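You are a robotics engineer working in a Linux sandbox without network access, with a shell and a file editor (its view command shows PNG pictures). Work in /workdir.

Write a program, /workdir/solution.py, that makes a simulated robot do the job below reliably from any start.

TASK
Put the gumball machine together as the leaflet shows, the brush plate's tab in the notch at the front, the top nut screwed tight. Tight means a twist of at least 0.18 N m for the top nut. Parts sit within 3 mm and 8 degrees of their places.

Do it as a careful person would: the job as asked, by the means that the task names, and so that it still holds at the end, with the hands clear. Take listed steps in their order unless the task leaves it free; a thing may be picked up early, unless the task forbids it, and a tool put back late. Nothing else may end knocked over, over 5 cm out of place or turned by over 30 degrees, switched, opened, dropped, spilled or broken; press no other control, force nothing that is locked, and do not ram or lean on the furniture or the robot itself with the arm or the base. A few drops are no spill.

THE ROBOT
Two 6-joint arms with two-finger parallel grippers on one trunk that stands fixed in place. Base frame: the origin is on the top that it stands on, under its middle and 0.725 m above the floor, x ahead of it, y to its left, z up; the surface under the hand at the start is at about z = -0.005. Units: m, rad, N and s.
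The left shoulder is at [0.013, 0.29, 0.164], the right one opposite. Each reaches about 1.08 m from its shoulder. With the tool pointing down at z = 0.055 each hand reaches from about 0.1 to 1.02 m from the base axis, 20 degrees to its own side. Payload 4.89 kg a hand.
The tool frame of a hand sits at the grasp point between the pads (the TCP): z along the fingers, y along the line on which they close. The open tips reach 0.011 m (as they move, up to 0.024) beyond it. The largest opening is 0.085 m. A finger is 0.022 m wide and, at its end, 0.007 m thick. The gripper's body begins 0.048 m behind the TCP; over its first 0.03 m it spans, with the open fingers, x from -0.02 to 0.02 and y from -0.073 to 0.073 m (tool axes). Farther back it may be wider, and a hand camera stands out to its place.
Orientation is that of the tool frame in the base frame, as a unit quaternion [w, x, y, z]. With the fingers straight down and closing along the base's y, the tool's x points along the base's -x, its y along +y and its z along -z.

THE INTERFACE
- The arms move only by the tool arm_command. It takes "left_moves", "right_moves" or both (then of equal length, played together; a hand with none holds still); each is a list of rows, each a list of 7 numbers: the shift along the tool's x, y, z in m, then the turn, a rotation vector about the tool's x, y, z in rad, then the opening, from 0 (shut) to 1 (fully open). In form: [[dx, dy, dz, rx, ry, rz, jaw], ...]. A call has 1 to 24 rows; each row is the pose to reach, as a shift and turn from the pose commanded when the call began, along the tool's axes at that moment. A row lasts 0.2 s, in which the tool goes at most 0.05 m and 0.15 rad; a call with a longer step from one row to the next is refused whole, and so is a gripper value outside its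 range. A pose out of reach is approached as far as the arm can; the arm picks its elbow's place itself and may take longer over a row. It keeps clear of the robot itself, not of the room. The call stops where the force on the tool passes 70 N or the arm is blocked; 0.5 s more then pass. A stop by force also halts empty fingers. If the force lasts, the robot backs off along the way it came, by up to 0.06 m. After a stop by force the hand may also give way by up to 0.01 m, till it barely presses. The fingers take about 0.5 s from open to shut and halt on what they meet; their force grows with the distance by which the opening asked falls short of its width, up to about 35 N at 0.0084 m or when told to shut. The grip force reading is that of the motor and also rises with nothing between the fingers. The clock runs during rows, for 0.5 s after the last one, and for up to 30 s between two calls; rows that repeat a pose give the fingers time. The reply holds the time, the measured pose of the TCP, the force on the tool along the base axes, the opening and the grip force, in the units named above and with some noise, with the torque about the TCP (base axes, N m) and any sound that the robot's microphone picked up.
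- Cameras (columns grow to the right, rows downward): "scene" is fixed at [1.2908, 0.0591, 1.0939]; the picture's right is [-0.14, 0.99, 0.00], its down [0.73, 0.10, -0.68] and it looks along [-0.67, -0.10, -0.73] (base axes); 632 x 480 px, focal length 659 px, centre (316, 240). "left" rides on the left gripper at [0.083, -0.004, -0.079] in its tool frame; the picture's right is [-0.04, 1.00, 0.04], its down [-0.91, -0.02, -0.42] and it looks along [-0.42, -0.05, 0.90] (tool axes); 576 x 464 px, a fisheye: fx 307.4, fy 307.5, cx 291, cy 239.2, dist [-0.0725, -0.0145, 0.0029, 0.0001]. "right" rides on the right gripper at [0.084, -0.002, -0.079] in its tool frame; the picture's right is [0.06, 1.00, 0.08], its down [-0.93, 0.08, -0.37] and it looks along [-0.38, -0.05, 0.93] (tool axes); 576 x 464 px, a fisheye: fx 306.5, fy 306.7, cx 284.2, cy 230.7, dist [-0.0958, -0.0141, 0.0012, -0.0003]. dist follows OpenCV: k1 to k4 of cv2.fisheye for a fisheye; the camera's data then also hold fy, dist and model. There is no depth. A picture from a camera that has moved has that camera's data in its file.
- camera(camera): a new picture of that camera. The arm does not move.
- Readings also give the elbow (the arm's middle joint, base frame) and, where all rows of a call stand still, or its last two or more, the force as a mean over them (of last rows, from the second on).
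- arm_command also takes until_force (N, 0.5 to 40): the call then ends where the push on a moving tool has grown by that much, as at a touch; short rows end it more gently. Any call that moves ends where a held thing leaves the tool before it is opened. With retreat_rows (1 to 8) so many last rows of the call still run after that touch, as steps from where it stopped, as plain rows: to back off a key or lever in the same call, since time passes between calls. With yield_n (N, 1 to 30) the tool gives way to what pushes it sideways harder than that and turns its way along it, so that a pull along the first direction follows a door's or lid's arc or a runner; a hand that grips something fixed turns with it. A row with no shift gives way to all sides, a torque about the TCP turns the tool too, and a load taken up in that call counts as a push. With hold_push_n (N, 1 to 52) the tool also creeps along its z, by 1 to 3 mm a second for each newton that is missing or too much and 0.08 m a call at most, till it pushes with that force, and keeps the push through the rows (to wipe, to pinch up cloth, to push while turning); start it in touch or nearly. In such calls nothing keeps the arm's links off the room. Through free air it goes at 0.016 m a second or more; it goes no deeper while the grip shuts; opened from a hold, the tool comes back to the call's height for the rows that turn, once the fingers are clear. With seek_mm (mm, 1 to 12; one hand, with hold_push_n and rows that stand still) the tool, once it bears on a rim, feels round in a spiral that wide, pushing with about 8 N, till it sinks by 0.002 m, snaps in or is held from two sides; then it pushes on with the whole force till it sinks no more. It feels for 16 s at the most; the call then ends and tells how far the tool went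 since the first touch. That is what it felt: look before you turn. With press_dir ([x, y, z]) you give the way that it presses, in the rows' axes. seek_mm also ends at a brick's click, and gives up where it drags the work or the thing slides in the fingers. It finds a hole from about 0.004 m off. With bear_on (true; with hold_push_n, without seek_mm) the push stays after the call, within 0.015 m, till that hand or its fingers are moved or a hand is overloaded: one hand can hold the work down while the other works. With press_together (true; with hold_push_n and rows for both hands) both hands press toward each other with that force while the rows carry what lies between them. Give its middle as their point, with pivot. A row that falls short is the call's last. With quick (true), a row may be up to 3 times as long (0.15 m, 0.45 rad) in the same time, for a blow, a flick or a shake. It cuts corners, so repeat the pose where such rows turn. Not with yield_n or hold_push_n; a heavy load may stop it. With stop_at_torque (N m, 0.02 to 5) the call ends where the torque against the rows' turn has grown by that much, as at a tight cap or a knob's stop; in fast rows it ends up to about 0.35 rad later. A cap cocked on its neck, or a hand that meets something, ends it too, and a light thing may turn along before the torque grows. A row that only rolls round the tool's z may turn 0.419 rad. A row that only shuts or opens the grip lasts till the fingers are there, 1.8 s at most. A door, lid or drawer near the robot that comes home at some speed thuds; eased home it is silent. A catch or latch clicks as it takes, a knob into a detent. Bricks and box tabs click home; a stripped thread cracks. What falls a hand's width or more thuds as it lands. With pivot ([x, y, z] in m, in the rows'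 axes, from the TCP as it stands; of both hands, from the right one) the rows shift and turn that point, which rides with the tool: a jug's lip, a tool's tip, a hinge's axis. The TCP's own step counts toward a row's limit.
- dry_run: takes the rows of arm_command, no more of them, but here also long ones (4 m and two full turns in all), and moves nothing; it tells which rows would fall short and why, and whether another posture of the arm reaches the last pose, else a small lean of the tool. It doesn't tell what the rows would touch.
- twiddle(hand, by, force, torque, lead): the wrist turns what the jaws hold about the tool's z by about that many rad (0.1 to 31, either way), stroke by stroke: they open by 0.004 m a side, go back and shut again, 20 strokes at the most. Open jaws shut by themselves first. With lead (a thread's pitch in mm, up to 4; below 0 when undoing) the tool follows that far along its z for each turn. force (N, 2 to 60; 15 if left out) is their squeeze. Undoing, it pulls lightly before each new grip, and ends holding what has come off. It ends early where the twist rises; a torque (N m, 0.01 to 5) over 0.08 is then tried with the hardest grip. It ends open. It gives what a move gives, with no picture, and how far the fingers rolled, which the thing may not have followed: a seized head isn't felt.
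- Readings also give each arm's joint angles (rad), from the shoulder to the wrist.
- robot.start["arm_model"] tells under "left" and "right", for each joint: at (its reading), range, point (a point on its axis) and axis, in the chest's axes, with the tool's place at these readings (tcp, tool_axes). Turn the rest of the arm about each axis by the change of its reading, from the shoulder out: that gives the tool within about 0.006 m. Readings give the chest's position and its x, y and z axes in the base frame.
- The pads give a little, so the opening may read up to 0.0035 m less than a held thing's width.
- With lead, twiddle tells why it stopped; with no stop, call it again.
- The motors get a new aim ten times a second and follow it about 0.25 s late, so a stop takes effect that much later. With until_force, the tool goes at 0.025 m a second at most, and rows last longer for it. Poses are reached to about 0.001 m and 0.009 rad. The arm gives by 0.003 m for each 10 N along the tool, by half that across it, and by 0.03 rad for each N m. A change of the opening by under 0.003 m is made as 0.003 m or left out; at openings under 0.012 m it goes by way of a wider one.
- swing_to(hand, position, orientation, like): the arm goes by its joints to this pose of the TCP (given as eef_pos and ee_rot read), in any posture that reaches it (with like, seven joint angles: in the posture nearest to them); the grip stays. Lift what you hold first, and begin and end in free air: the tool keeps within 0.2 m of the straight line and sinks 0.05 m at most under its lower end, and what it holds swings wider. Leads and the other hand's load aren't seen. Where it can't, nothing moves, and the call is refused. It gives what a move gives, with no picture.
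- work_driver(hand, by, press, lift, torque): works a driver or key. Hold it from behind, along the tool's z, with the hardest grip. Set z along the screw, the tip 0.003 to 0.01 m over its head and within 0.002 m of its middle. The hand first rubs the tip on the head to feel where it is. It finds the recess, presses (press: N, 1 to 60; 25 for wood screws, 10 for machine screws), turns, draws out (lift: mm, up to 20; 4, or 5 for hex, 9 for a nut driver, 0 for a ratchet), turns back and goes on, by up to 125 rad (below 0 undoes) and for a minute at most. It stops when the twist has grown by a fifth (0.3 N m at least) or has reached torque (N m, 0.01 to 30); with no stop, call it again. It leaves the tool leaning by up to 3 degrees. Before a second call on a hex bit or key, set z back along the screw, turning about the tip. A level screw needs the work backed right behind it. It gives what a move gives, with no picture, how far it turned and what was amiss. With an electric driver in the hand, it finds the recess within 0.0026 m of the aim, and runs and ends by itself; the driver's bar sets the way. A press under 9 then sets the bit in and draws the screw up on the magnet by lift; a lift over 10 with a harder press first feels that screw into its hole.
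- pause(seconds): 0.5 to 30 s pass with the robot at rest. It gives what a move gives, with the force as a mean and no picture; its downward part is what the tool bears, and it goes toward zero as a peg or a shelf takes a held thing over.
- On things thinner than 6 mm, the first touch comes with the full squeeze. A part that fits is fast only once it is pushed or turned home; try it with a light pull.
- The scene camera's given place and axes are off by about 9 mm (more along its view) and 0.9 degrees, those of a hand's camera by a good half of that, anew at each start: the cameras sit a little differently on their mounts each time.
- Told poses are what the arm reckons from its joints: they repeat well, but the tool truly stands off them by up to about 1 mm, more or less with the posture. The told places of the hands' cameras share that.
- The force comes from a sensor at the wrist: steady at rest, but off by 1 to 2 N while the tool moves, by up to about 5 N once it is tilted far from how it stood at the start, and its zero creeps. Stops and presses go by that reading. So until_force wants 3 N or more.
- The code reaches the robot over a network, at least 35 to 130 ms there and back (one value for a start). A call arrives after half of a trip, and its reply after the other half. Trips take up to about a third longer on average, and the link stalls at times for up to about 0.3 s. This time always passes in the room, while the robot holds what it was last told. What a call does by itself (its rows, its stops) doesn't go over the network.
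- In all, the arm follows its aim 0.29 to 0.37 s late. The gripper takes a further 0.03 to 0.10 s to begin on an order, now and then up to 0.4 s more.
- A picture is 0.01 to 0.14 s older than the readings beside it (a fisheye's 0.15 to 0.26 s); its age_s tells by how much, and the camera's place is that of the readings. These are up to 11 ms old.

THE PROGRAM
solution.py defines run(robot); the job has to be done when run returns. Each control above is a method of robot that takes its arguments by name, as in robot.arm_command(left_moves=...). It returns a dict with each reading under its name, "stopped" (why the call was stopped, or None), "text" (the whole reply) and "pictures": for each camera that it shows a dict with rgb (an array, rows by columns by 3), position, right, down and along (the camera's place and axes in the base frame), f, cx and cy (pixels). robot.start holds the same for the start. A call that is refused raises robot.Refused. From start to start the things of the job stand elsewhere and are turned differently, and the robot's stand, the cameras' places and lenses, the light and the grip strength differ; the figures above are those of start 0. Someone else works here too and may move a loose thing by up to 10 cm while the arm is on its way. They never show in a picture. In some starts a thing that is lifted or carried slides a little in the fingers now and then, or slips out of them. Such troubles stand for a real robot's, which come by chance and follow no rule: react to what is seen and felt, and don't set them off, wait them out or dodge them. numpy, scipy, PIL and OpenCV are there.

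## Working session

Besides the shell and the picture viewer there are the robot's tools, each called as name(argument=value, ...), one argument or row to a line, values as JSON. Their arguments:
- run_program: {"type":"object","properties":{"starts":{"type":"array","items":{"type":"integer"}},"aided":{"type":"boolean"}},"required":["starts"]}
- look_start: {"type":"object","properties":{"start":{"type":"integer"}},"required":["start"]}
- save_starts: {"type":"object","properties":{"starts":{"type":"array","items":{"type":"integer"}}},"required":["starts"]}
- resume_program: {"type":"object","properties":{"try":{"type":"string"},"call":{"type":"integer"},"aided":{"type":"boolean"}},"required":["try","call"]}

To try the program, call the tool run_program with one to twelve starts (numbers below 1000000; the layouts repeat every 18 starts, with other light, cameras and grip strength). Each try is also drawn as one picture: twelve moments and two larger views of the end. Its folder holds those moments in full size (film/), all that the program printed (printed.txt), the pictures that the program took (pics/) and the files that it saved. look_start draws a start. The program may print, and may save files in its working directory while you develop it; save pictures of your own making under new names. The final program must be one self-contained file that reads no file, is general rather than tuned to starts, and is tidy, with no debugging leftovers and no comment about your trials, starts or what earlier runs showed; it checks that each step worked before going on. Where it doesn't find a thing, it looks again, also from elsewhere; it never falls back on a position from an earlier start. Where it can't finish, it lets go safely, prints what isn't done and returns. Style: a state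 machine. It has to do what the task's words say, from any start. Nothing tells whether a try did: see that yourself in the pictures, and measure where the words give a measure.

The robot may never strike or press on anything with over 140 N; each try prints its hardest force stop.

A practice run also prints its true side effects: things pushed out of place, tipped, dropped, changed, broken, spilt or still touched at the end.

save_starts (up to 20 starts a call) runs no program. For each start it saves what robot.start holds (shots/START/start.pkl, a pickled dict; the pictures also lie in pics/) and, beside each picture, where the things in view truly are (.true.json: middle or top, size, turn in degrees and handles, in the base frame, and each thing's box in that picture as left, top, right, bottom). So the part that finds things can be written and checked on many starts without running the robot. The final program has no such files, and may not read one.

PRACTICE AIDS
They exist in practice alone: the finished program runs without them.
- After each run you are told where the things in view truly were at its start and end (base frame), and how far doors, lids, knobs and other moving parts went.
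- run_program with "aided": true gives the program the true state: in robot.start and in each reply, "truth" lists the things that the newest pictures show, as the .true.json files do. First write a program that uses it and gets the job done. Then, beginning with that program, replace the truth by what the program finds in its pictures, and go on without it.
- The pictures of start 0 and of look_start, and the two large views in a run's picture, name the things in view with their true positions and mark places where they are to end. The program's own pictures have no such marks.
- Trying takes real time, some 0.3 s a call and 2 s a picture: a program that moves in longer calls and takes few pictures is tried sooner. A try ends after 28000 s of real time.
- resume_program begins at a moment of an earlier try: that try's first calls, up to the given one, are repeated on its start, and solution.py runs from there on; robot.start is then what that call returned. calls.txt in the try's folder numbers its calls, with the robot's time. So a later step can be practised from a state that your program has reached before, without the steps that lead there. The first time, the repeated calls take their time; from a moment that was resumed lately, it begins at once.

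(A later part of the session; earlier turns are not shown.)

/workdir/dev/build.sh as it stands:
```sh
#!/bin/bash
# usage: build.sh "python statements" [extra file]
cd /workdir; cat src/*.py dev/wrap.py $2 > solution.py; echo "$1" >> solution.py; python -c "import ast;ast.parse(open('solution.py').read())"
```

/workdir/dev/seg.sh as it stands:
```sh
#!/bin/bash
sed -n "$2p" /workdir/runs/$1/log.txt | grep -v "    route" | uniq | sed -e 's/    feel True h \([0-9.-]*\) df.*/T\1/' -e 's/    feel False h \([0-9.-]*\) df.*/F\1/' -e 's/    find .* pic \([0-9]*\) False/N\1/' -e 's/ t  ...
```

View /workdir/runs/049_start219/film.png

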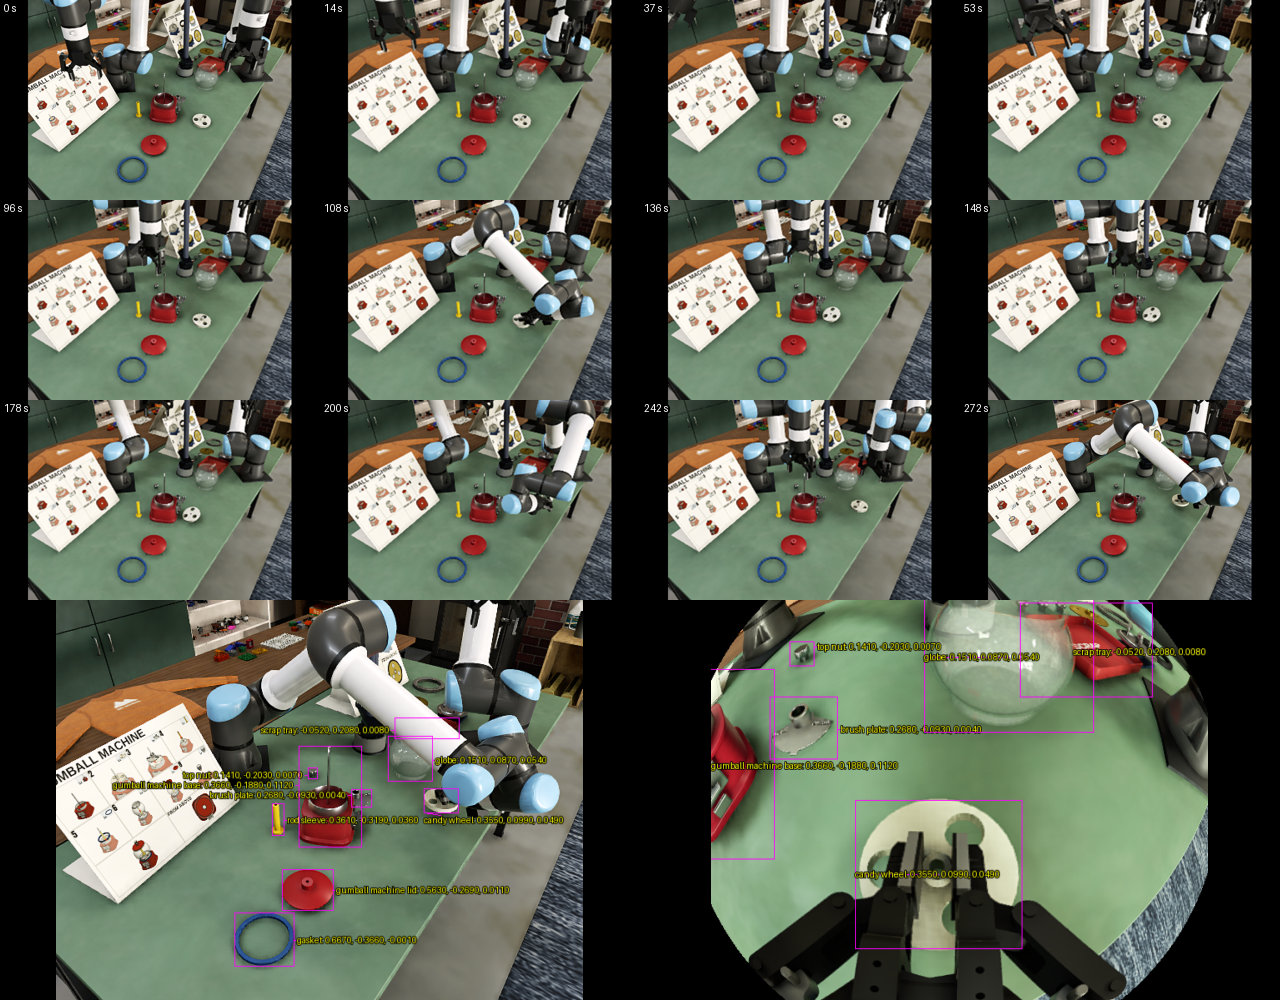

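```bash
cd /workdir && dev/build.sh "Dv.resume=('048_start222',54);Dv.stop=(0,'APPROACH')"
```

```text
(no output)
```

resume_program(
  try="048_start222",
  call=54,
  aided=true,
)

```text
start 222: the program ran to its end; ended at 259 s after 41 calls; force stops 0; side effects: none; picture: runs/050_start222/film.png
truly, at the start (base frame, m): candy wheel middle [0.766, -0.24, 0.008], turned 168.0 degrees; brush plate middle [0.643, 0.028, 0.003], turned -16.0 degrees; rod sleeve middle [0.778, -0.092, 0.034], turned 170.0 degrees; gasket middle [0.573, -0.559, -0.002], turned 88.0 degrees; globe middle [0.666, 0.158, 0.052], turned -12.0 degrees; gumball machine lid middle [0.606, -0.377, 0.01], turned 14.0 degrees; top nut middle [0.443, -0.095, 0.006], turned 174.0 degrees; gumball machine base middle [0.623, -0.177, 0.108], turned 103.0 degrees; leaflet middle [0.291, -0.401, 0.123], turned 91.0 degrees; thumb nut middle [0.512, 0.372, 0.008], turned -56.0 degrees; scrap tray middle [0.664, 0.387, 0.006], turned 75.0 degrees; thumb nut middle [0.523, 0.438, 0.008], turned 44.0 degrees
truly, at the end (base frame, m): candy wheel middle [0.29, -0.074, 0.008], turned -176.0 degrees; brush plate middle [0.643, 0.028, 0.003], turned -16.0 degrees; rod sleeve middle [0.778, -0.092, 0.034], turned 170.0 degrees; gasket middle [0.573, -0.559, -0.002], turned 88.0 degrees; globe middle [0.666, 0.158, 0.052], turned -12.0 degrees; gumball machine lid middle [0.606, -0.377, 0.01], turned 14.0 degrees; top nut middle [0.443, -0.095, 0.006], turned 174.0 degrees; gumball machine base middle [0.623, -0.177, 0.108], turned 103.0 degrees; leaflet middle [0.291, -0.401, 0.123], turned 91.0 degrees
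```

```bash
cd /workdir && dev/seg.sh 050_start222 1,200; dev/build.sh "Dv.resume=('048_start227',82);Dv.stop=(0,'APPROACH')"
```

```text
[call 54] 0 SEEK
    fit base pic 20 agree 0.90 seen 2.00 shift [ 0.3 -0.2  0. ] yaw 0.3 true-est [-0. -0.  1.] tall -1 yaw -1
    find candy wheel pic 20 ('0.99', 180, array([ 0.4665, -0.2108,  0.007 ]), array([-0.0021, -0.0013, -1.    ]), 'true-est [-1. -0.  1.] tall +1 yaw 
    find candy wheel pic 22 ('0.98', 180, array([ 0.4665, -0.2107,  0.007 ]), array([ 0.0007, -0.0017, -1.    ]), 'true-est [-0. -0.  1.] tall +1 yaw 
[call 64] 0 CHOOSE
    grip right (50, 0) 0 yaws 243 299 room 8 
[call 64] 0 PINCH
F39.1 
[call 72] 0 TOPPLE
T38.6 F34.8 
[call 81] 0 SEEK
    fit base pic 24 agree 0.83 seen 2.00 shift [ 0.2 -0.3  0. ] yaw 0.3 true-est [-1. -0.  1.] tall -1 yaw -1
N24 
    find candy wheel pic 25 ('1.00', 0.0, array([ 0.2912, -0.0741,  0.0061]), array([0., 0., 1.]), 'true-est [-1.  0.  2.] tall +1 yaw -0')
    find candy wheel pic 27 ('0.99', 0.0, array([ 0.2908, -0.0739,  0.0061]), array([0., 0., 1.]), 'true-est [-1. -0.  2.] tall +1 yaw -0')
[call 95] 0 CHOOSE
    grip left (56, 6) 0 yaws 387 427 room 51 
[call 95] 0 APPROACH
```

resume_program(
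  try="048_start227",
  call=82,
  aided=true,
)

```text
start 227: the program ran to its end; ended at 329 s after 63 calls; force stops 0; side effects: none; picture: runs/051_start227/film.png
truly, at the start (base frame, m): candy wheel middle [0.785, -0.389, 0.013], turned 82.0 degrees; brush plate middle [0.716, -0.132, 0.007], turned 140.0 degrees; rod sleeve middle [0.678, -0.449, 0.041], turned -48.0 degrees; gasket middle [0.583, -0.579, 0.002], turned -88.0 degrees; globe middle [0.623, 0.093, 0.06], turned 6.0 degrees; gumball machine lid middle [0.539, -0.447, 0.015], turned 3.0 degrees; top nut middle [0.619, -0.14, 0.011], turned 78.0 degrees; gumball machine base middle [0.598, -0.25, 0.121], turned 89.0 degrees; thumb nut middle [0.502, 0.285, 0.012], turned 11.0 degrees; scrap tray middle [0.679, 0.296, 0.011], turned 81.0 degrees; leaflet middle [0.288, -0.438, 0.133], turned 94.0 degrees; thumb nut middle [0.493, 0.355, 0.012], turned 18.0 degrees
truly, at the end (base frame, m): candy wheel middle [0.461, -0.076, 0.013], turned -99.0 degrees; brush plate middle [0.716, -0.132, 0.007], turned 140.0 degrees; rod sleeve middle [0.678, -0.449, 0.041], turned -48.0 degrees; gasket middle [0.583, -0.579, 0.002], turned -88.0 degrees; globe middle [0.623, 0.093, 0.06], turned 6.0 degrees; gumball machine lid middle [0.539, -0.447, 0.015], turned 3.0 degrees; top nut middle [0.679, -0.152, 0.011], turned 175.0 degrees
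```

```bash
cd /workdir && dev/seg.sh 051_start227 1,200; dev/build.sh "Dv.resume=('048_start220',108);Dv.stop=(3,'APPROACH')"
```

```text
[call 82] 0 SEEK
    fit base pic 25 agree 0.71 seen 2.00 shift [ 0.4 -0.2  0. ] yaw -0.1 true-est [0. 1. 1.] tall -0 yaw 0
    find candy wheel pic 25 ('0.90', 180, array([ 0.4902, -0.1797,  0.0135]), array([ 0.1735,  0.3666, -0.914 ]), 'true-est [1. 1. 1.] tall +46 yaw 57
    find candy wheel pic 27 ('0.96', 180, array([ 0.4897, -0.1796,  0.0135]), array([ 0.181 ,  0.3648, -0.9133]), 'true-est [1. 1. 1.] tall +46 yaw 57
[call 92] 0 CHOOSE
    grip left (50, 0) 0 yaws 242 89 room 30 
[call 92] 0 PINCH
F37.4 
[call 100] 0 TOPPLE
T34.7 F31.3 
TOPPLE: the left arm fell short
[call 108] 0 RECOVER
RECOVER: the left arm fell short
[call 111] 0 RECOVER
RECOVER: the left arm fell short
[call 114] 0 RECOVER
RECOVER: the left arm fell short
[call 117] 0 RECOVER
RECOVER: the left arm fell short
[call 120] 0 RECOVER
RECOVER: the left arm fell short
[call 123] 0 RECOVER
RECOVER: the left arm fell short
[call 126] 0 RECOVER
RECOVER: the left arm fell short
[call 129] 0 RECOVER
RECOVER: the left arm fell short
[call 132] 0 RECOVER
RECOVER: the left arm fell short
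[call 135] 0 RECOVER
RECOVER: the left arm fell short
[call 138] 0 RECOVER
RECOVER: the left arm fell short
[call 141] 0 RECOVER
RECOVER: the left arm fell short
[call 144] 0 FINISH
not fitted: candy wheel, brush plate, rod sleeve, gasket, globe, lid, top nut
```

resume_program(
  try="048_start220",
  call=108,
  aided=true,
)

```text
start 220: the program ran to its end; ended at 360 s after 36 calls; force stops 0; side effects: gum wheel was dropped, not set down; gum brush was dropped, not set down; picture: runs/052_start220/film.png
truly, at the start (base frame, m): candy wheel middle [0.716, -0.394, 0.008], turned -66.0 degrees; brush plate middle [0.785, -0.167, 0.003], turned -48.0 degrees; rod sleeve middle [0.495, -0.259, 0.036], turned -133.0 degrees; gasket middle [0.699, -0.649, -0.002], turned 154.0 degrees; globe middle [0.542, 0.045, 0.054], turned -3.0 degrees; gumball machine lid middle [0.555, -0.48, 0.01], turned -31.0 degrees; top nut middle [0.689, -0.059, 0.006], turned 88.0 degrees; gumball machine base middle [0.63, -0.251, 0.113], turned 41.0 degrees; thumb nut middle [0.503, 0.286, 0.007], turned -40.0 degrees
truly, at the end (base frame, m): candy wheel middle [0.893, -0.24, 0.008], turned -77.0 degrees; brush plate middle [0.824, 0.048, 0.003], turned 72.0 degrees; rod sleeve middle [0.495, -0.259, 0.036], turned -133.0 degrees; gasket middle [0.35, -0.155, -0.002], turned 178.0 degrees; globe middle [0.542, 0.045, 0.054], turned -3.0 degrees; gumball machine lid middle [0.555, -0.48, 0.01], turned -31.0 degrees; top nut middle [0.689, -0.059, 0.006], turned 88.0 degrees; leaflet middle [0.271, -0.487, 0.124], turned 79.0 degrees; gumball machine base middle [0.63, -0.251, 0.113], turned 42.0 degrees
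```

```bash
cd /workdir && dev/seg.sh 052_start220 1,200
```

```text
[call 108] 3 SEEK
    fit base pic 32 agree 0.78 seen 2.00 shift [0.  0.2 0. ] yaw 0.6 true-est [-1.  1.  1.] tall -1 yaw -1
N32 
[call 113] 3 PINCH
F81.7 
[call 122] 3 TOPPLE
T10.8 
[call 129] 3 SEEK
    fit base pic 34 agree 0.81 seen 2.00 shift [-0.2  0.4  0. ] yaw -0.1 true-est [-1.  1.  1.] tall -1 yaw 0
N34 
    find gasket pic 35 ('0.87', 0.0, array([ 0.3506, -0.1544, -0.0041]), array([0., 0., 1.]), 'true-est [-1. -1.  2.] tall +0')
    find gasket pic 37 ('0.95', 0.0, array([ 0.3508, -0.1544, -0.0041]), array([0., 0., 1.]), 'true-est [-1. -1.  2.] tall +0')
[call 144] 3 CHOOSE
    grip left (56, 2) 1 yaws 352 420 room 43 
[call 144] 3 APPROACH
```

```bash
cd /workdir && grep -A22 -E '^--- (105|107|108|109|111) ' runs/051_start227/replies.txt | grep -v right_ | cut -c1-260 | head -100; cat src/c_hand.py
```

```text
--- 105 arm_command {}
time: 280.4
left_eef_pos: [0.4052, -0.0887, 0.036]
left_ee_rot: [-0.384, 0.592, 0.594, 0.386]
left_force: [2.7, 2.5, 1.8]
left_moment: [-0.24, 0.01, 0.28]
left_width: 0.0047
left_grasp_force: 18.2
left_joint angles: [0.963, 1.105, 0.0, 0.812, 0.843, 2.121, -0.272]
left_elbow: [0.2709, 0.1041, 0.3548]
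left joints allow a turn about the tool's z of: [2.793, -3.316]
chest position: [-0.0, 0.0002, 0.164]
chest axes: [[1.0, 0.0, 0.0], [0.0, 1.0, 0.0], [0.0, 0.0, 1.0]]
--- 106 arm_command {}
time: 281.7
--
--- 107 arm_command {'until_force': 8}
time: 286.9
left_eef_pos: [0.4043, -0.1471, 0.0502]
left_ee_rot: [-0.385, 0.594, 0.594, 0.382]
left_force: [2.2, 3.2, 1.4]
left_moment: [-0.31, 0.04, 0.27]
left_width: 0.0108
left_grasp_force: 0.0
left_joint angles: [1.002, 1.316, 0.0, 0.339, 0.576, 2.082, -0.26]
left_elbow: [0.2761, 0.07, 0.271]
left joints allow a turn about the tool's z of: [2.793, -3.316]
chest position: [-0.0, 0.0002, 0.164]
chest axes: [[1.0, 0.0, 0.0], [0.0, 1.0, 0.0], [0.0, 0.0, 1.0]]
--- 108 arm_command {}
time: 289.7
left_eef_pos: [0.4033, -0.1452, 0.147]
left_ee_rot: [-0.382, 0.596, 0.594, 0.382]
left_force: [2.1, 2.6, 0.9]
left_moment: [-0.22, 0.03, 0.22]
left_width: 0.0108
left_grasp_force: 0.1
left_joint angles: [1.002, 1.349, 0.0, 0.021, 0.297, 2.084, -0.262]
left_elbow: [0.2769, 0.067, 0.2571]
left hand out of reach, approached as far as the arm can: row 6 (row 6: joint 3 at its end (1 is at the shoulder); short by 0.02 m and 0.0 rad)
left joints allow a turn about the tool's z of: [2.793, -3.316]
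chest position: [-0.0, 0.0002, 0.164]
chest axes: [[1.0, 0.0, 0.0], [0.0, 1.0, 0.0], [0.0, 0.0, 1.0]]
--- 109 arm_command {}
time: 291.4
left_eef_pos: [0.4033, -0.1452, 0.147]
left_ee_rot: [-0.382, 0.596, 0.594, 0.382]
left_force: [2.0, 2.6, 1.0]
left_moment: [-0.24, 0.03, 0.21]
left_width: 0.0108
left_grasp_force: 0.0
left_joint angles: [1.002, 1.349, 0.0, 0.021, 0.297, 2.084, -0.262]
left_elbow: [0.2769, 0.067, 0.2571]
left joints allow a turn about the tool's z of: [2.793, -3.316]
chest position: [-0.0, 0.0002, 0.164]
chest axes: [[1.0, 0.0, 0.0], [0.0, 1.0, 0.0], [0.0, 0.0, 1.0]]
--- 110 arm_command {}
time: 292.6
--
--- 111 arm_command {}
time: 293.5
left_eef_pos: [0.4016, -0.1447, 0.1537]
left_ee_rot: [-0.382, 0.596, 0.594, 0.382]
left_force: [2.4, 2.7, 1.0]
left_moment: [-0.24, 0.04, 0.27]
left_width: 0.0108
left_grasp_force: 0.0
left_joint angles: [1.004, 1.34, 0.0, 0.021, 0.29, 2.082, -0.262]
left_elbow: [0.276, 0.0669, 0.2611]
left hand out of reach, approached as far as the arm can: row 1 (row 1: joint 3 at its end (1 is at the shoulder); short by 0.008 m and 0.0 rad)
left joints allow a turn about the tool's z of: [2.793, -3.316]
chest position: [-0.0, 0.0002, 0.164]
chest axes: [[1.0, 0.0, 0.0], [0.0, 1.0, 0.0], [0.0, 0.0, 1.0]]
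--- 112 arm_command {}

# ---------------------------------------------------------------------------------------------
# The hands
# ---------------------------------------------------------------------------------------------

class Link:
    """The way to the robot; it keeps the newest readings."""

    def __init__(self, robot):
        self.robot, self.readings = robot, robot.start

    def call(self, control, **arguments):
        try:
            reply = getattr(self.robot, control)(**arguments)
        except self.robot.Refused as refusal:
            raise Trouble(f"{control} was refused: {refusal}") from refusal
        if "left_eef_pos" in reply:
            self.readings = reply
        return reply


class Hand:
    """One arm with its gripper and camera; load is the thing that it holds, in the tool frame."""

    ROWS_PER_CALL = 24

    def __init__(self, link, side):
        self.link, self.side = link, side
        self.arm = Kinematics(side, link.readings)
        self.opening = MAX_OPENING
        self.load = None
        self.mount = inverse(self.pose()) @ told_pose(link.readings["pictures"][side])
        self.lens = Lens(link.readings["pictures"][side])

    def read(self, name):
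        return np.array(self.link.readings[f"{self.side}_{name}"], float)

    def pose(self):
        return frame(self.read("eef_pos"), Rotation.from_quat(np.roll(self.read("ee_rot"), -1)).as_matrix())

    def joints(self):
        return np.delete(self.read("joint angles"), 2)

    def stance(self):
        return min((self.arm.stance_of(self.pose(), backward) for backward in (False, True)),
                   key=lambda stance: abs(wrap(self.arm.mirror * stance[SWING] - self.joints()[0])))

    def shut(self):
        return self.read("width") < 0.0015

    def carried(self):
        """The load in the base frame."""
        return replace(self.load, pose=self.pose() @ self.load.pose)

    def shape(self, opening=None):
        return hand_balls(self.read("width") if opening is None else opening, self.mount[:3, 3])

    def load_shape(self):
        return self.load.balls() if self.load else np.zeros((0, 4))

    def balls(self):
        """Balls (x, y, z, radius) that cover the arm with its foot and its load."""
        centres, radii = self.arm.balls(self.stance()[None], np.concatenate([self.shape(), self.load_shape()]))
        foot = [(*self.arm.shoulder[:2], 0.1, 0.07), (*self.arm.shoulder[:2], 0.03, 0.09)]
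        return np.concatenate([foot, np.column_stack([centres[0], radii])])

    def rows(self, poses):
        steps = [inverse(self.pose()) @ pose for pose in poses]
        return [[*map(float, step[:3, 3]), *map(float, rotation_vector(step[:3, :3])),
                 float(self.opening / MAX_OPENING)] for step in steps]

    def play(self, poses, **options):
        """Go through the poses, one to a row; whether a stop that the options ask for ended it early."""
        for batch in np.array_split(np.array(poses), -(-len(poses) // self.ROWS_PER_CALL)):
            stopped = self.link.call("arm_command", **{f"{self.side}_moves": self.rows(batch)}, **options)["stopped"]
            if self.load and self.shut():
                raise Trouble(f"the {self.load.part.name} slipped out of the fingers")
            if stopped and not options:
                raise Trouble(stopped)
            if stopped:
                return True
            give = 0.012 + 0.0005 * options.get("until_force", 0)
            if length(self.pose()[:3, 3] - batch[-1][:3, 3]) > give and "hold_push_n" not in options:
                raise Trouble(f"the {self.side} arm fell short")
        return False

    def move(self, goal, speed=0.1, rest=0, **options):
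        """Go to a pose in a straight line, and rest there for so many rows."""
        start = self.pose()
        shift, turn = goal[:3, 3] - start[:3, 3], rotation_vector(goal[:3, :3] @ start[:3, :3].T)
        count = int(max(length(shift) / (0.2 * speed), length(turn) / 0.1)) + 1
        poses = [frame(start[:3, 3] + share * shift, rotation(share * turn) @ start[:3, :3])
                 for share in np.arange(1, count + 1) / count]
        return self.play(poses + [goal] * rest, **options)

    def feel(self, shift, force):
        """Move slowly by the shift; whether a push of that force ended the move early."""
        speed = max(0.012, length(shift) / 4.6)
        return self.move(shifted(self.pose(), shift), speed, until_force=force)

    def stances_for(self, places):
        """The stances that bring the load's foot to these places (x, y, z, the hand's yaw and lean)."""
        yaws, leans = places[:, 3], places[:, 4]
        return self.arm.stance(places[:, :3] - tool_axes(yaws, leans) @ self.load.position, yaws, leans)

    def follow(self, path, to_stances=np.asarray):
        """Go along a path, slowing to a rest at each corner."""
        poses, speed = [], 0.13 if self.load else 0.2
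        for first, second in itertools.pairwise(path):
            stances = to_stances(np.linspace(first, second, 21))
            tcp, axes = self.arm.tool(stances)
            turns = rotation_vector(axes[1:] @ axes[:-1].transpose(0, 2, 1))
            count = int(20 * max(length(np.diff(tcp, axis=0)).max() / (0.2 * speed),
                                 length(turns).max() / (0.65 * speed),
                                 np.abs(np.diff(stances[:, SWING])).max() / (0.5 * speed))) + 1
            shares = np.cumsum([0.5] + [1] * (count - 1) + [0.35, 0.15, 0]) / count
            poses += map(self.arm.pose, to_stances(first + np.outer(shares, second - first)))
        self.play(poses + poses[-1:])

    def swing_to(self, stance):
        pose = self.arm.pose(stance)
        self.link.call("swing_to", hand=self.side, position=pose[:3, 3].tolist(),
                       orientation=np.roll(Rotation.from_matrix(pose[:3, :3]).as_quat(), 1).tolist(),
                       like=np.insert(self.arm.joints(stance[None])[0][0], 2, 0).tolist())

    def grip(self, opening):
        """Ask for an opening; the opening that the fingers reach."""
        self.opening = float(np.clip(opening, 0, MAX_OPENING))
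        self.play([self.pose()] * 2)
        return float(self.read("width"))
```

```bash
cd /workdir && cat src/b_plan.py
```

```text
# ---------------------------------------------------------------------------------------------
# Arm kinematics and path planning
#
# A "stance" is (swing, reach, height, turn, lean): the azimuth of the arm's plane, the place of
# the wrist in that plane, the azimuth (from that plane) toward which the hand's back leans, and
# that lean. With a positive lean the hand's camera comes to stand over the finger tips.
# ---------------------------------------------------------------------------------------------

UPPER_ARM, FOREARM, WRIST_SIDE, WRIST_OUT, WRIST_TO_TCP = 0.425, 0.392, 0.134, 0.1, 0.242
SWING, REACH, HEIGHT, TURN, LEAN = range(5)
STANCE_METRES = np.array([0.6, 1.0, 1.0, 0.22, 0.26])
MAX_OPENING = 0.085
PAD_HALF_WIDTH, PAD_TIP = 0.011, 0.0235

# Balls that cover an arm: share of the upper arm, of the forearm, offset sideways and along
# the second wrist axis, radius.
ARM_BALLS = np.array(
    [(0, 0, side, 0, 0.063) for side in (0.0, 0.06, 0.1, 0.13, 0.158)]
    + [(along, 0, 0.138, 0, 0.043 + 0.05 * (along - 0.5) ** 2) for along in np.linspace(0.1, 0.9, 16)]
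    + [(1, 0, side, 0, 0.068) for side in (0.155, 0.11, 0.06, 0.02)]
    + [(1, along, 0.007, 0, 0.046) for along in np.linspace(0.14, 0.88, 8)]
    + [(1, 1, side, 0, 0.05) for side in (-0.015, 0.03, 0.08)]
    + [(1, 1, WRIST_SIDE, out, 0.05) for out in (-0.02, 0.015, 0.055)])
SHOULDER_BALLS, UPPER_BALLS, FOREARM_BALLS = 5, 21, 30

# Balls (x, y, z, radius) that cover the mast between the arms.
MAST_BALLS = np.array(
    [(0, 0, 0.03, 0.06), (0.04, 0, 0.08, 0.04), (-0.05, 0, 0.09, 0.04), (-0.09, 0, 0.09, 0.04)]
    + [(-0.01 - 0.165 * up, 0, 0.09 + 0.69 * up, 0.035) for up in np.linspace(0, 1, 20)]
    + [(-0.13, y, 0.85, 0.07) for y in (-0.05, 0.05)])


def tool_axes(yaw, lean):
    """Tool axes (columns) of a hand whose back leans toward the azimuth yaw."""
    yaw, lean = np.broadcast_arrays(yaw, lean)
    back, cos, sin = heading(yaw), np.cos(lean)[..., None], np.sin(lean)[..., None]
    return np.stack([sin * UP - cos * back, heading(yaw + np.pi / 2), -sin * back - cos * UP], -1)


def raised(stances, rise):
    return stances + rise * np.eye(5)[HEIGHT]


def pad_tip(opening):
    """How far the finger tips reach beyond the TCP; they swing on links of 57 mm."""
    return PAD_TIP - 0.057 + np.sqrt(0.057 ** 2 - (opening / 2 - 0.0052) ** 2)


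def finger_solids(opening):
    """Corners (tool frame) of convex bodies that cover what a hand's camera sees of the hand."""
    half, tip = opening / 2, pad_tip(opening) + 0.0005
    pad = 0.0115, [(half, tip), (half + 0.008, tip), (half + 0.014, tip - 0.005),
                   (half + 0.014, tip - 0.04), (half, tip - 0.04)]
    inner_link = 0.02, [(half + 0.003, tip - 0.038), (half + 0.016, tip - 0.038), (0.025, -0.065), (0.003, -0.06)]
    outer_link = 0.012, [(half + 0.01, tip - 0.041), (half + 0.032, tip - 0.044), (0.064 + half / 4, -0.066),
                         (0.02, -0.08)]
    palm = 0.016, [(0, -0.047), (0.03, -0.047), (0.06, -0.08), (0, -0.08)]
    return [np.array([(x, side * y, z) for x in (-depth, depth) for y, z in corners])
            for depth, corners in (pad, inner_link, outer_link, palm) for side in (1, -1)]


def hand_balls(opening, camera):
    """Balls (x, y, z, radius) in the tool frame that cover a hand; the pads come last."""
    half = opening / 2
    balls = [(0, 0, z, 0.05) for z in (-0.262, -0.23, -0.195, -0.16)]
    balls += [(0, 0, -0.122, 0.045), (0, 0, -0.072, 0.03), (-0.044, 0, -0.098, 0.028),
              (camera[0], camera[1], camera[2] - 0.022, 0.026)]
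    for y, z, radius in ((0.05, -0.08, 0.026), (0.05, -0.055, 0.026), (half + 0.018, -0.03, 0.023),
                         (half + 0.006, -0.008, 0.015), (half + 0.005, 0.011, 0.016)):
        balls += [(0, y, z, radius), (0, -y, z, radius)]
    return np.array(balls)


class Kinematics:
    """One arm; the left one is the mirror image of the right one."""

    def __init__(self, side, start):
        model = start["arm_model"][side]
        self.mirror = 1 if side == "right" else -1
        self.shoulder = np.add(model["point"][0], start["chest position"])
        self.limits = np.delete(model["range"], 2, 0) + [0.07, -0.07]

    def stance(self, tcp, yaw, lean, backward=False):
        """Stances that put the TCP at these places; all arguments broadcast."""
        wrist = tcp - WRIST_TO_TCP * tool_axes(yaw, lean)[..., 2]
        out = (wrist - self.shoulder)[..., :2]
        reach = np.sqrt(np.maximum(length(out) ** 2 - WRIST_SIDE ** 2, 0)) * (-1 if backward else 1)
        swing = wrap(azimuth(out) - self.mirror * np.arctan2(WRIST_SIDE, reach))
        return np.stack(np.broadcast_arrays(swing, reach, wrist[..., 2], wrap(yaw - swing), lean), -1)

    def stance_of(self, pose, backward=False):
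        lean = np.arctan2(pose[2, 0], -pose[2, 2])
        return self.stance(pose[:3, 3], azimuth(pose[:3, 1]) - np.pi / 2, lean, backward)

    def tool(self, stances):
        """TCP and tool axes."""
        swing, reach, height, turn, lean = np.moveaxis(stances, -1, 0)
        axes = tool_axes(swing + turn, lean)
        wrist = (self.shoulder * [1, 1, 0] + reach[..., None] * heading(swing) + height[..., None] * UP
                 + self.mirror * WRIST_SIDE * heading(swing + np.pi / 2))
        return wrist + WRIST_TO_TCP * axes[..., 2], axes

    def pose(self, stance):
        return frame(*self.tool(stance))

    def joints(self, stances):
        """Joint angles of stances (N x 5), and their ease: how far within the arm's range they lie."""
        swing, reach, height, turn, lean = stances.T
        axes = tool_axes(self.mirror * turn, lean)
        pitch = np.arctan2(-axes[:, 0, 2], -axes[:, 2, 2])
        outward = np.stack([np.cos(pitch), 0 * pitch, -np.sin(pitch)], -1)
        ahead = reach - WRIST_OUT * outward[:, 0]
        above = height - WRIST_OUT * outward[:, 2] - self.shoulder[2]
        bend = (ahead ** 2 + above ** 2 - UPPER_ARM ** 2 - FOREARM ** 2) / (2 * UPPER_ARM * FOREARM)
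        elbow = np.arccos(np.clip(bend, -1, 1))
        lift = np.arctan2(ahead, above) - np.arctan2(FOREARM * np.sin(elbow),
                                                     UPPER_ARM + FOREARM * np.cos(elbow))
        roll = np.arctan2(np.sum(outward * axes[..., 1], -1), -np.sum(outward * axes[..., 0], -1))
        joints = np.stack([self.mirror * swing, lift, elbow, lift + elbow - pitch,
                           np.arccos(axes[:, 1, 2]), roll], -1)
        inside = np.min(np.minimum(joints - self.limits[:, 0], self.limits[:, 1] - joints), -1)
        return joints, np.min([inside, elbow - 0.3, np.abs(reach) - 0.06, 2.47 - joints[:, 4]], 0)

    def balls(self, stances, in_tool):
        """Centres (N x B x 3) and radii of the balls that cover the arm and ride on its tool."""
        joints, _ = self.joints(stances)
        ahead = heading(stances[:, SWING])

        def in_plane(angle):
            return np.sin(angle)[:, None] * ahead + np.cos(angle)[:, None] * UP

        forearm = joints[:, 1] + joints[:, 2]
        links = np.stack([UPPER_ARM * in_plane(joints[:, 1]), FOREARM * in_plane(forearm),
                          self.mirror * heading(stances[:, SWING] + np.pi / 2),
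                          in_plane(forearm - joints[:, 3] + np.pi / 2)], 1)
        tcp, axes = self.tool(stances)
        centres = np.concatenate([self.shoulder + ARM_BALLS[:, :4] @ links,
                                  tcp[:, None] + in_tool[:, :3] @ axes.transpose(0, 2, 1)], 1)
        return centres, np.concatenate([ARM_BALLS[:, 4], in_tool[:, 3]])


def ball_gaps(centres, others, radii):
    """Distance of each centre (N x B x 3) from the nearest of other balls (M x 3 or N x M x 3)."""
    squares = (np.sum(centres ** 2, -1)[..., None] + np.sum(others ** 2, -1)[..., None, :]
               - 2 * centres @ np.swapaxes(others, -1, -2))
    return np.min(np.sqrt(np.maximum(squares, 0)) - radii, -1)


class Space:
    """The free room of one arm, with paths through it.

    posts are upright cylinders (x, y, radius, top, whether the gripper is meant to come close);
    solids are convex, each given by its planes (outward normal, offset); balls cover the rest of
    the robot; load covers what the hand holds; swing is where the arm stands now.
    """

    CLUTTER_HEIGHT = 0.045

    def __init__(self, arm, swing, hand, load, table, posts, solids, balls):
        self.arm, self.table, self.solids = arm, table, solids
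        self.in_tool = np.concatenate([hand, load])
        self.posts = posts
        self.balls = np.concatenate([balls, MAST_BALLS])
        self.load_from = len(ARM_BALLS) + len(hand)
        self.random = np.random.default_rng(0)
        self.swings = [self.last_swing(swing, sense) for sense in (-1, 1)]

    def last_swing(self, swing, sense):
        """How far the arm can swing before its shoulder meets something."""
        stances = np.outer(swing + sense * all_round(120), np.eye(5)[SWING]) + (0, 0.4, 0.6, 0, 0)
        gaps = self.gaps(stances)[:, :SHOULDER_BALLS].min(1)
        return stances[np.append(np.flatnonzero(gaps < min(0.004, gaps[0] - 0.001)), -1)[0], SWING]

    def clearance(self, stances):
        """The least of the arm's ease and its gaps to anything else."""
        shape, stances = np.shape(stances)[:-1], np.reshape(stances, (-1, 5))
        result = np.where(np.searchsorted(self.swings, stances[:, SWING]) == 1, self.arm.joints(stances)[1], -1)
        reached = np.flatnonzero(result > -0.1)
        for first in range(0, len(reached), 200):
            batch = reached[first:first + 200]
            result[batch] = np.minimum(result[batch], self.gaps(stances[batch]).min(1))
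        return result.reshape(shape)

    def gaps(self, stances):
        centres, radii = self.arm.balls(stances, self.in_tool)
        gaps = ball_gaps(centres, self.balls[:, :3], self.balls[:, 3])

        def limit(balls, distance):
            gaps[:, balls] = np.minimum(gaps[:, balls], distance)

        for x, y, radius, top, close in self.posts:
            balls = slice(len(ARM_BALLS) + 4 if close else None)
            aside, above = length(centres[:, balls, :2] - (x, y)) - radius, centres[:, balls, 2] - top
            limit(balls, np.hypot(np.maximum(aside, 0), np.maximum(above, 0)))
        for planes in self.solids:
            limit(slice(None), np.max(centres @ planes[:, :3].T - planes[:, 3], -1))
        links, hand = slice(SHOULDER_BALLS, len(ARM_BALLS)), slice(len(ARM_BALLS), self.load_from - 4)
        limit(links, centres[:, links, 2] - self.table - self.CLUTTER_HEIGHT)
        limit(hand, centres[:, hand, 2] - self.table + 0.04)
        limit(slice(self.load_from, None), centres[:, self.load_from:, 2] - self.table)
        wrist, gripper = slice(FOREARM_BALLS, None), slice(len(ARM_BALLS) + 4, None)
        foot = self.arm.shoulder - np.outer([0.06, 0.13], UP)
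        limit(wrist, ball_gaps(centres[:, wrist], foot, np.array([0.075, 0.1])))
        limit(wrist, ball_gaps(centres[:, wrist], centres[:, :UPPER_BALLS], radii[:UPPER_BALLS]))
        forearm = slice(UPPER_BALLS, FOREARM_BALLS + 3)
        limit(gripper, ball_gaps(centres[:, gripper], centres[:, forearm], radii[forearm]))
        gaps -= radii
        gaps[:, :SHOULDER_BALLS + 2] *= 4       # the shoulder moves on a fixed circle: it needs less room
        return gaps

    @staticmethod
    def line(start, goal, step=0.012):
        count = int(length((goal - start) * STANCE_METRES) / step) + 2
        return np.linspace(start, goal, count)

    def checker(self, start, goal, berth):
        """A test of stances on a way between two ends, near which the berth may be narrower."""
        ends = np.array([start, goal])
        room = self.clearance(ends)

        def passable(stances):
            apart = length((stances[:, None] - ends) * STANCE_METRES)
            needed = np.where(apart < 0.05, room, np.maximum(room, 0) + 0.25 * (apart - 0.05)).min(1) - 0.003
            return (np.all(np.abs(np.diff(stances, axis=0)) < 1)
                    and np.all((self.clearance(stances) >= np.minimum(berth, needed)) | (apart[:, 0] < 0.02)))
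        return passable

    def path(self, start, goal):
        """Stances from start to goal with as wide a berth as can be had, or None."""
        if self.clearance(goal) < -0.05 or self.gaps(goal[None]).min() < 0:
            return None

        def free(first, second):
            return passable(self.line(first, second))

        for berth, search in ((0.04, self.arch), (0.025, self.arch), (0.025, self.tree),
                              (0.012, self.arch), (0.012, self.tree), (0.002, self.tree)):
            passable = self.checker(start, goal, berth)
            path = search(start, goal, free)
            if path:
                return self.shortened(path, free)
        return None

    @staticmethod
    def arch(start, goal, free):
        """Up, across and down, as low as will do; a hand that leans less turns more freely."""
        for lean, rise in itertools.product((90 * DEG, 49 * DEG), (0.0, 0.05, 0.1, 0.16, 0.22)):
            first, last = start.copy(), goal.copy()
            first[HEIGHT] = last[HEIGHT] = max(start[HEIGHT], goal[HEIGHT]) + rise
            first[LEAN], last[LEAN] = min(start[LEAN], lean), min(goal[LEAN], lean)
            if free(first, last) and free(start, first) and free(last, goal):
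                return [start, first, last, goal]
        return None

    def tree(self, start, goal, free):
        """Two random trees, grown from both ends till they meet."""
        low, high = np.minimum(start, goal), np.maximum(start, goal)
        low = np.minimum(low, [low[SWING] - 0.7, 0.15, 0.3, -2.9, 35 * DEG])
        high = np.maximum(high, [high[SWING] + 0.7, 0.75, 0.72, 2.9, 0])
        trees = [[[start]], [[goal]]]
        for attempt in range(500):
            target = self.random.uniform(low, high)
            tips = {}
            for which in (attempt % 2, 1 - attempt % 2):
                branches = trees[which]
                apart = length((np.array([branch[-1] for branch in branches]) - target) * STANCE_METRES)
                branch = branches[np.argmin(apart)]
                for stance in self.line(branch[-1], target, 0.08)[1:]:
                    if not free(branch[-1], stance):
                        break
                    branch = branch + [stance]
                    branches.append(branch)
                tips[which], target = branch, branch[-1]
            if np.allclose(tips[0][-1], tips[1][-1]):
                return tips[0] + tips[1][-2::-1]
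        return None

    @staticmethod
    def shortened(path, free):
        kept, here = [path[0]], 0
        while here < len(path) - 1:
            here = next(there for there in range(len(path) - 1, here, -1)
                        if there == here + 1 or free(path[here], path[there]))
            kept.append(path[here])
        return kept
```

```bash
cd /workdir && cat src/g_bench.py
```

```text
# ---------------------------------------------------------------------------------------------
# The bench: what stands where, and how the arms get about
# ---------------------------------------------------------------------------------------------

PARTS = (WHEEL, PLATE, SLEEVE, GASKET, GLOBE, LID, NUT)
HIGH_WRIST, HOVER, LOW = 0.66, 0.1, 0.04
WORK_RADIUS, TALLEST = 0.53, 0.28       # farther from the base, things so tall may stand unseen
ARMS_APART = 0.01                       # the robot lets its arms come no closer


class Bench:
    """things holds the base and the parts on the table; built lists those on the machine.

    Parts that were handled may have fallen over.
    """

    def __init__(self, robot):
        self.link = Link(robot)
        self.hands = [Hand(self.link, side) for side in ("left", "right")]
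        self.scale, self.table = 1.06, -0.005
        self.things, self.handled, self.built, self.leaflets, self.overview = {}, set(), [], [], []

    def other(self, hand):
        return self.hands[hand is self.hands[0]]

    def view(self, hand, picture, close=False):
        """With close, the view is of what is at the fingers: the arms can only be behind that."""
        balls = np.concatenate([hand.balls()[:2 + len(ARM_BALLS)], self.other(hand).balls(), MAST_BALLS])
        fingers = [apply(hand.pose(), corners) for corners in finger_solids(hand.read("width"))]
        return View(picture, hand.lens, balls[:0 if close else None], fingers)

    def look(self, hand, close=False):
        return self.view(hand, self.link.call("camera", camera=hand.side)["pictures"][hand.side], close)

    # Moving

    def space(self, hand, close_to=(), other=True):
        """The room for a hand that is to come close to some parts; without other, that arm can make way."""
        posts = [(*thing.post(), part in close_to or thing.part in close_to)
                 for part, thing in self.things.items() if part is not BASE]
        if BASE in self.things:
            base = self.things[BASE]
            posts += [(*base.position[:2], radius * self.scale * MM, base.point(height)[2], BASE in close_to)
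                      for radius, height in [(80, 70), (48, 98), (8, 232)] + [(67, 200)] * (GLOBE in self.built)]
        balls = self.other(hand).balls()[:None if other else 3]
        balls[3:, 3] += ARMS_APART
        return Space(hand.arm, hand.stance()[SWING], hand.shape(), hand.load_shape(), self.table, posts,
                     [leaflet.planes() for leaflet in self.leaflets], balls)

    def travel(self, hand, stance, close_to=()):
        path = self.space(hand, close_to).path(hand.stance(), stance)
        if path is None:
            raise Trouble(f"no free way for the {hand.side} arm")
        hand.follow(path)

    def carry(self, hand, goal, keep_off):
        """Take the load to a tool pose: low over the table where there is room, and up only that far from it."""
        ends = hand.stance(), hand.arm.stance_of(goal)
        first, last = (np.array([*apply(hand.arm.pose(end), hand.load.position), end[SWING] + end[TURN], end[LEAN]])
                       for end in ends)
        keep_off = min(keep_off, length((first - last)[:2]))
        passable = self.space(hand, other=False).checker(*ends, 0.012)
        for height, aside, share, lean in itertools.product(
                (LOW, 0.07, 0.11, 0.16), (0, 0.6, -0.6, 1.2, -1.2), (1, 0.5, 0), (90 * DEG, 49 * DEG)):
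            beside = (last[:3] + keep_off * heading(azimuth(first - last) + aside))[:2]
            level, yaw, lean = self.table + height, first[3] + share * (last - first)[3], min(lean, last[4])
            route = np.array([first, (*first[:2], level, first[3], lean), (*beside, level, yaw, lean),
                              (*beside, last[2], yaw, lean), last])
            route = route[[True, *(np.abs(np.diff(route[:-1], axis=0)).max(1) > 0.02), True]]
            stances = hand.stances_for(np.concatenate([np.linspace(*leg, 30) for leg in itertools.pairwise(route)]))
            if passable(stances):
                self.make_way(hand, stances[::-15][::-1])
                if self.space(hand).checker(*ends, 0.012)(stances):
                    return hand.follow(route, hand.stances_for)
        self.make_way(hand, ends[1:])
        self.travel(hand, ends[1])

    def make_way(self, hand, stances):
        """Put the other arm where it leaves this hand room for these stances and the ways between them."""
        idle = self.other(hand)
        route = np.concatenate([np.linspace(*leg, 6) for leg in itertools.pairwise([hand.stance(), *stances])])
        centres, radii = hand.arm.balls(route, hand.shape())
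        parked = np.array([idle.stance()] + [(swing, reach, HIGH_WRIST, idle.stance()[TURN], 0)
                                             for swing in np.arange(-2.6, 2.61, 0.13) for reach in (0.2, 0.4)])
        idle_centres, idle_radii = idle.arm.balls(parked, idle.shape())
        room = np.min(ball_gaps(idle_centres, centres.reshape(-1, 3), np.tile(radii, len(route))) - idle_radii, 1)
        space = self.space(idle)
        turning = np.linspace(parked * [0, 1, 1, 1, 1] + parked[0] * [1, 0, 0, 0, 0], parked, 12)[2:]
        free = self.space(idle, other=False).clearance(turning).min(0) > 0.02
        worth = np.minimum(room, 0.12) - 0.03 * np.abs(parked[:, SWING] - parked[0, SWING]) - 1.0 * ~free
        for best in np.argsort(-worth)[:3]:
            if worth[best] < min(room[0], 0.12) + 0.005:
                return
            path = space.path(parked[0], parked[best])
            if path:
                return idle.follow(path)

    def room_to_unknown(self, hand, stances):
        """How far the hand keeps from whatever stands outside of the work area."""
        centres, radii = hand.arm.balls(stances, hand.shape())
        room = centres[..., 2] - self.table - TALLEST
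        if BASE in self.things:
            room = np.maximum(room, WORK_RADIUS - length((centres - self.things[BASE].position)[..., :2]))
        return (room - radii)[:, len(ARM_BALLS):].min(1)

    def look_at(self, point, distance, taken=()):
        """A view of a point from above, from as far as can be from the views that were taken."""
        yaws, leans, farther = map(np.ravel, np.meshgrid(all_round(24), np.array([0, 25, 45]) * DEG, (0, 0.09, 0.22)))
        axes, options = tool_axes(yaws, leans), []
        for hand in self.hands:
            eyes = point - (distance + farther[:, None]) * (axes @ hand.mount[:3, 2])
            stances = hand.arm.stance(eyes - axes @ hand.mount[:3, 3], yaws, leans)
            room = np.minimum(self.space(hand, other=False).clearance(stances), self.room_to_unknown(hand, stances))
            worth = 4 * np.minimum(room, 0.04) - 0.06 * length((stances - hand.stance()) * STANCE_METRES)
            worth += np.min([length(eyes - view.eye) for view in taken] or [0], 0) - 3.5 * farther
            options += [(worth[at], hand, stances[at]) for at in np.flatnonzero(room > 0.012)]
        for _, hand, stance in sorted(options, key=lambda option: -option[0])[:12:3]:
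            with contextlib.suppress(Trouble):
                self.make_way(hand, [stance])
                self.travel(hand, stance)
                return self.look(hand)
        raise Trouble("no place to look from")

    # Finding

    def look_round(self):
        """Raise both hands over all that may stand on the table, look about, and calibrate the cameras."""
        views = {hand: [self.view(hand, self.link.robot.start["pictures"][hand.side])] for hand in self.hands}
        for hand in self.hands:
            start, high = hand.stance(), hand.stance()
            high[HEIGHT] = HIGH_WRIST
            upward = np.linspace(start, high, 12)
            high[REACH] = np.clip(start[REACH], 0.3, 0.58) if start[REACH] > 0 else -0.22
            hand.follow([start, *upward[hand.arm.joints(upward)[1] > 0][-1:], high])
        for hand, own in views.items():
            stance = hand.stance()
            sense = 1 if stance[TURN] > 0 else -1
            for turn, lean in ((2.2, 40), (1.1, -5), (0, 45), (-1.1, -5), (-2.2, 40)):
                stance[[TURN, LEAN]] = sense * turn, lean * DEG
                with contextlib.suppress(Trouble):
                    self.travel(hand, stance)
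                    own.append(self.look(hand))
            self.draw_in(hand)
            calibrate_aim(own)
            calibrate_place(own, hand.mount, hand.read("width"))
            for view in own:
                view.clear = view.unblocked()
            calibrate_colour(own)
        return sum(views.values(), [])

    def draw_in(self, hand):
        """Bring the hand upright and near its shoulder; an arm that reaches backward comes round to the front."""
        stance = hand.stance()
        backward = stance[REACH] < 0
        stance[[REACH, HEIGHT, LEAN]] = (-0.2, 0.74, 0) if backward else (0.35, HIGH_WRIST, 0)
        self.travel(hand, stance)
        if backward:
            stance[REACH] = 0.2
            hand.swing_to(stance)

    def may_lie(self, part, place):
        """A part of this machine lies near its base (other nuts lie farther off), and not in another thing."""
        apart = {other: length((thing.position - place)[:2]) for other, thing in self.things.items()
                 if other is not part}
        return (apart.get(BASE, 0) < {NUT: 0.48, GLOBE: 1.2}.get(part, 0.65)
                and all(distance > other.radius * MM * (0.85 if other in (BASE, PLATE) else 1)
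                        for other, distance in apart.items()))

    def on_machine(self, point):
        return length((point - self.things[BASE].position)[:2]) < 0.06

    def find(self, part, views, loose=False, where=lambda place: True):
        """Search the views for a part on the table; whether it was found."""
        def allowed(place):
            return where(place) and self.may_lie(part, place)

        found = [search(views, looks, self.scale, self.table, allowed, loose)
                 for looks in [part] + (FALLEN.get(part, []) if part in self.handled else [])]
        if any(found):
            self.things[part] = max(filter(None, found), key=lambda thing: merit(thing, nearest_views(views, thing)))
        return any(found)

    def hunt(self, parts, views, middle, **limits):
        """Find these parts, looking from ever more places round the middle where they don't show."""
        spots = [middle + reach * out for reach, count in ((0, 1), (0.2, 5), (0.4, 9))
                 for out in heading(all_round(count))]

        def known(spot):
            points = spot + 0.07 * heading(all_round(12))
            return sum(np.mean(sample(view.clear * (view.paper < 0.5), view.pixels(points), cv2.INTER_NEAREST))
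                       / length(view.eye - spot) ** 2 for view in views)

        missing = [part for part in parts if not self.find(part, views, **limits)]
        while missing and spots:
            spots.sort(key=lambda spot: known(spot) + 15 * length(spot - middle))
            with contextlib.suppress(Trouble):
                views.append(self.look_at(spots.pop(0), 0.36 if {BASE, GLOBE}.isdisjoint(missing) else 0.46))
                missing = [part for part in missing if not self.find(part, views, **limits)]
        if missing:
            raise Trouble("not found: " + ", ".join(part.name for part in missing))

    def track_down(self, part, views, middle):
        """Find a part that has moved, and make sure of it in two new views."""
        tried = []
        while len(tried) < 7:
            self.hunt([part], views, middle, where=lambda place: all(length(place[:2] - old) > 0.02 for old in tried))
            tried.append(self.things[part].middle[:2])
            views = views + self.look_twice(self.things[part].middle, 0.2 + 1.5 * part.radius * MM)
            if self.find(part, views[-2:], where=lambda place: length(place[:2] - tried[-1]) < 0.06):
                return
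        raise Trouble(f"the {part.name} does not show clearly")

    def look_twice(self, point, distance):
        first = self.look_at(point, distance)
        return [first, self.look_at(point, distance, taken=[first])]

    def check_base(self, height):
        """Make sure of the base's place; two views of the machine, aimed at that height."""
        views = self.look_twice(self.things[BASE].point(height), 0.29)
        base = self.things[BASE].fitted(views, on_the_level(BASE), 0.012)
        if base.agreement < (0.25 if GLOBE in self.built else 0.4):
            return self.measure_base()
        self.things[BASE] = base
        return views

    def survey(self):
        views = self.look_round()
        self.leaflets = find_leaflets(views, np.array([hand.balls()[1, :3] for hand in self.hands]))
        plain = [self.things[part] for part in (BASE, WHEEL, LID, GASKET) if self.find(part, views, loose=True)]
        if plain:
            self.scale, self.table = np.median([(thing.scale, thing.position[2]) for thing in plain], 0)
        self.find(GLOBE, views)
        self.hunt([BASE], views, np.array([0.45, 0, self.table]))
        self.overview = views + self.measure_base(views)
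        self.leaflets = [replace(leaflet, table=self.table) for leaflet in self.leaflets]
        self.hunt([GLOBE, WHEEL, LID, GASKET, SLEEVE, PLATE, NUT], self.overview, self.things[BASE].position)

    def free_spots(self, part):
        """Places where the table is bare, those with much room and near the part first."""
        base, here = self.things[BASE].position, np.append(self.things[part].middle[:2], self.table)
        spots = np.concatenate([centre + reach * heading(all_round(1 + int(100 * reach)))
                                for centre, reaches in ((base, (0.19, 0.24, 0.29, 0.35)), (here, (0, 0.06, 0.12)))
                                for reach in reaches])
        room = np.min([length(spots - thing.position) - other.radius * self.scale * MM
                       for other, thing in self.things.items() if other is not part], 0) - part.radius * MM
        worth = np.minimum(room, 0.1) - 0.25 * length(spots - here)
        patch = np.concatenate([(part.radius + 35) * MM * share * heading(all_round(10)) for share in (0.2, 0.6, 1)])
        return (spots[at] for at in np.argsort(-worth) if room[at] > 0.04 and all(
            share_of(self.overview, point[None], lambda view: view.table) > 0.6 for point in spots[at] + patch))

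    def measure_base(self, far_views=()):
        """Take the base's size, height and front from close by; the views that were taken for it."""
        views = []
        while len(views) < 6:
            views.append(self.look_at(self.things[BASE].point(70), 0.34, taken=views))
            base = self.things[BASE].fitted(views, on_the_level(BASE, 0.001, 0.005), 0.006)
            if base.judged(views[-1:]).agreement < 0.4:
                views = views[-1:]
                self.hunt([BASE], views, base.position)
                far_views = []
                continue
            sides = [replace(base, pose=base.pose @ upright((0, 0, 0), turn)) for turn in all_round(4)]
            chrome = [np.mean([0.5] + [1 - red for view in [*views, *far_views] for red in face_colours(side, view)])
                      for side in sides]
            if len(views) >= 3 and np.diff(np.sort(chrome))[-1] > 0.25:
                self.things[BASE] = sides[np.argmax(chrome)]
                self.scale, self.table = base.scale, base.position[2]
                return views
        raise Trouble("the front of the base was not made out")


def face_colours(base, view):
    """Which points on the base's front are red in a view: on the coin plate, none are."""
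    points = at_height(polyline((62, -15), (62, 15)), 42) * MM
    facing = unit(apply(inverse(base.pose), view.eye) - points * base.scale)[:, 0] > 0.12
    pixels = view.pixels(apply(base.sized, points))
    return np.float32(sample(view.red, pixels, cv2.INTER_NEAREST))[
        facing & (sample(view.clear, pixels, cv2.INTER_NEAREST) > 0)]
```

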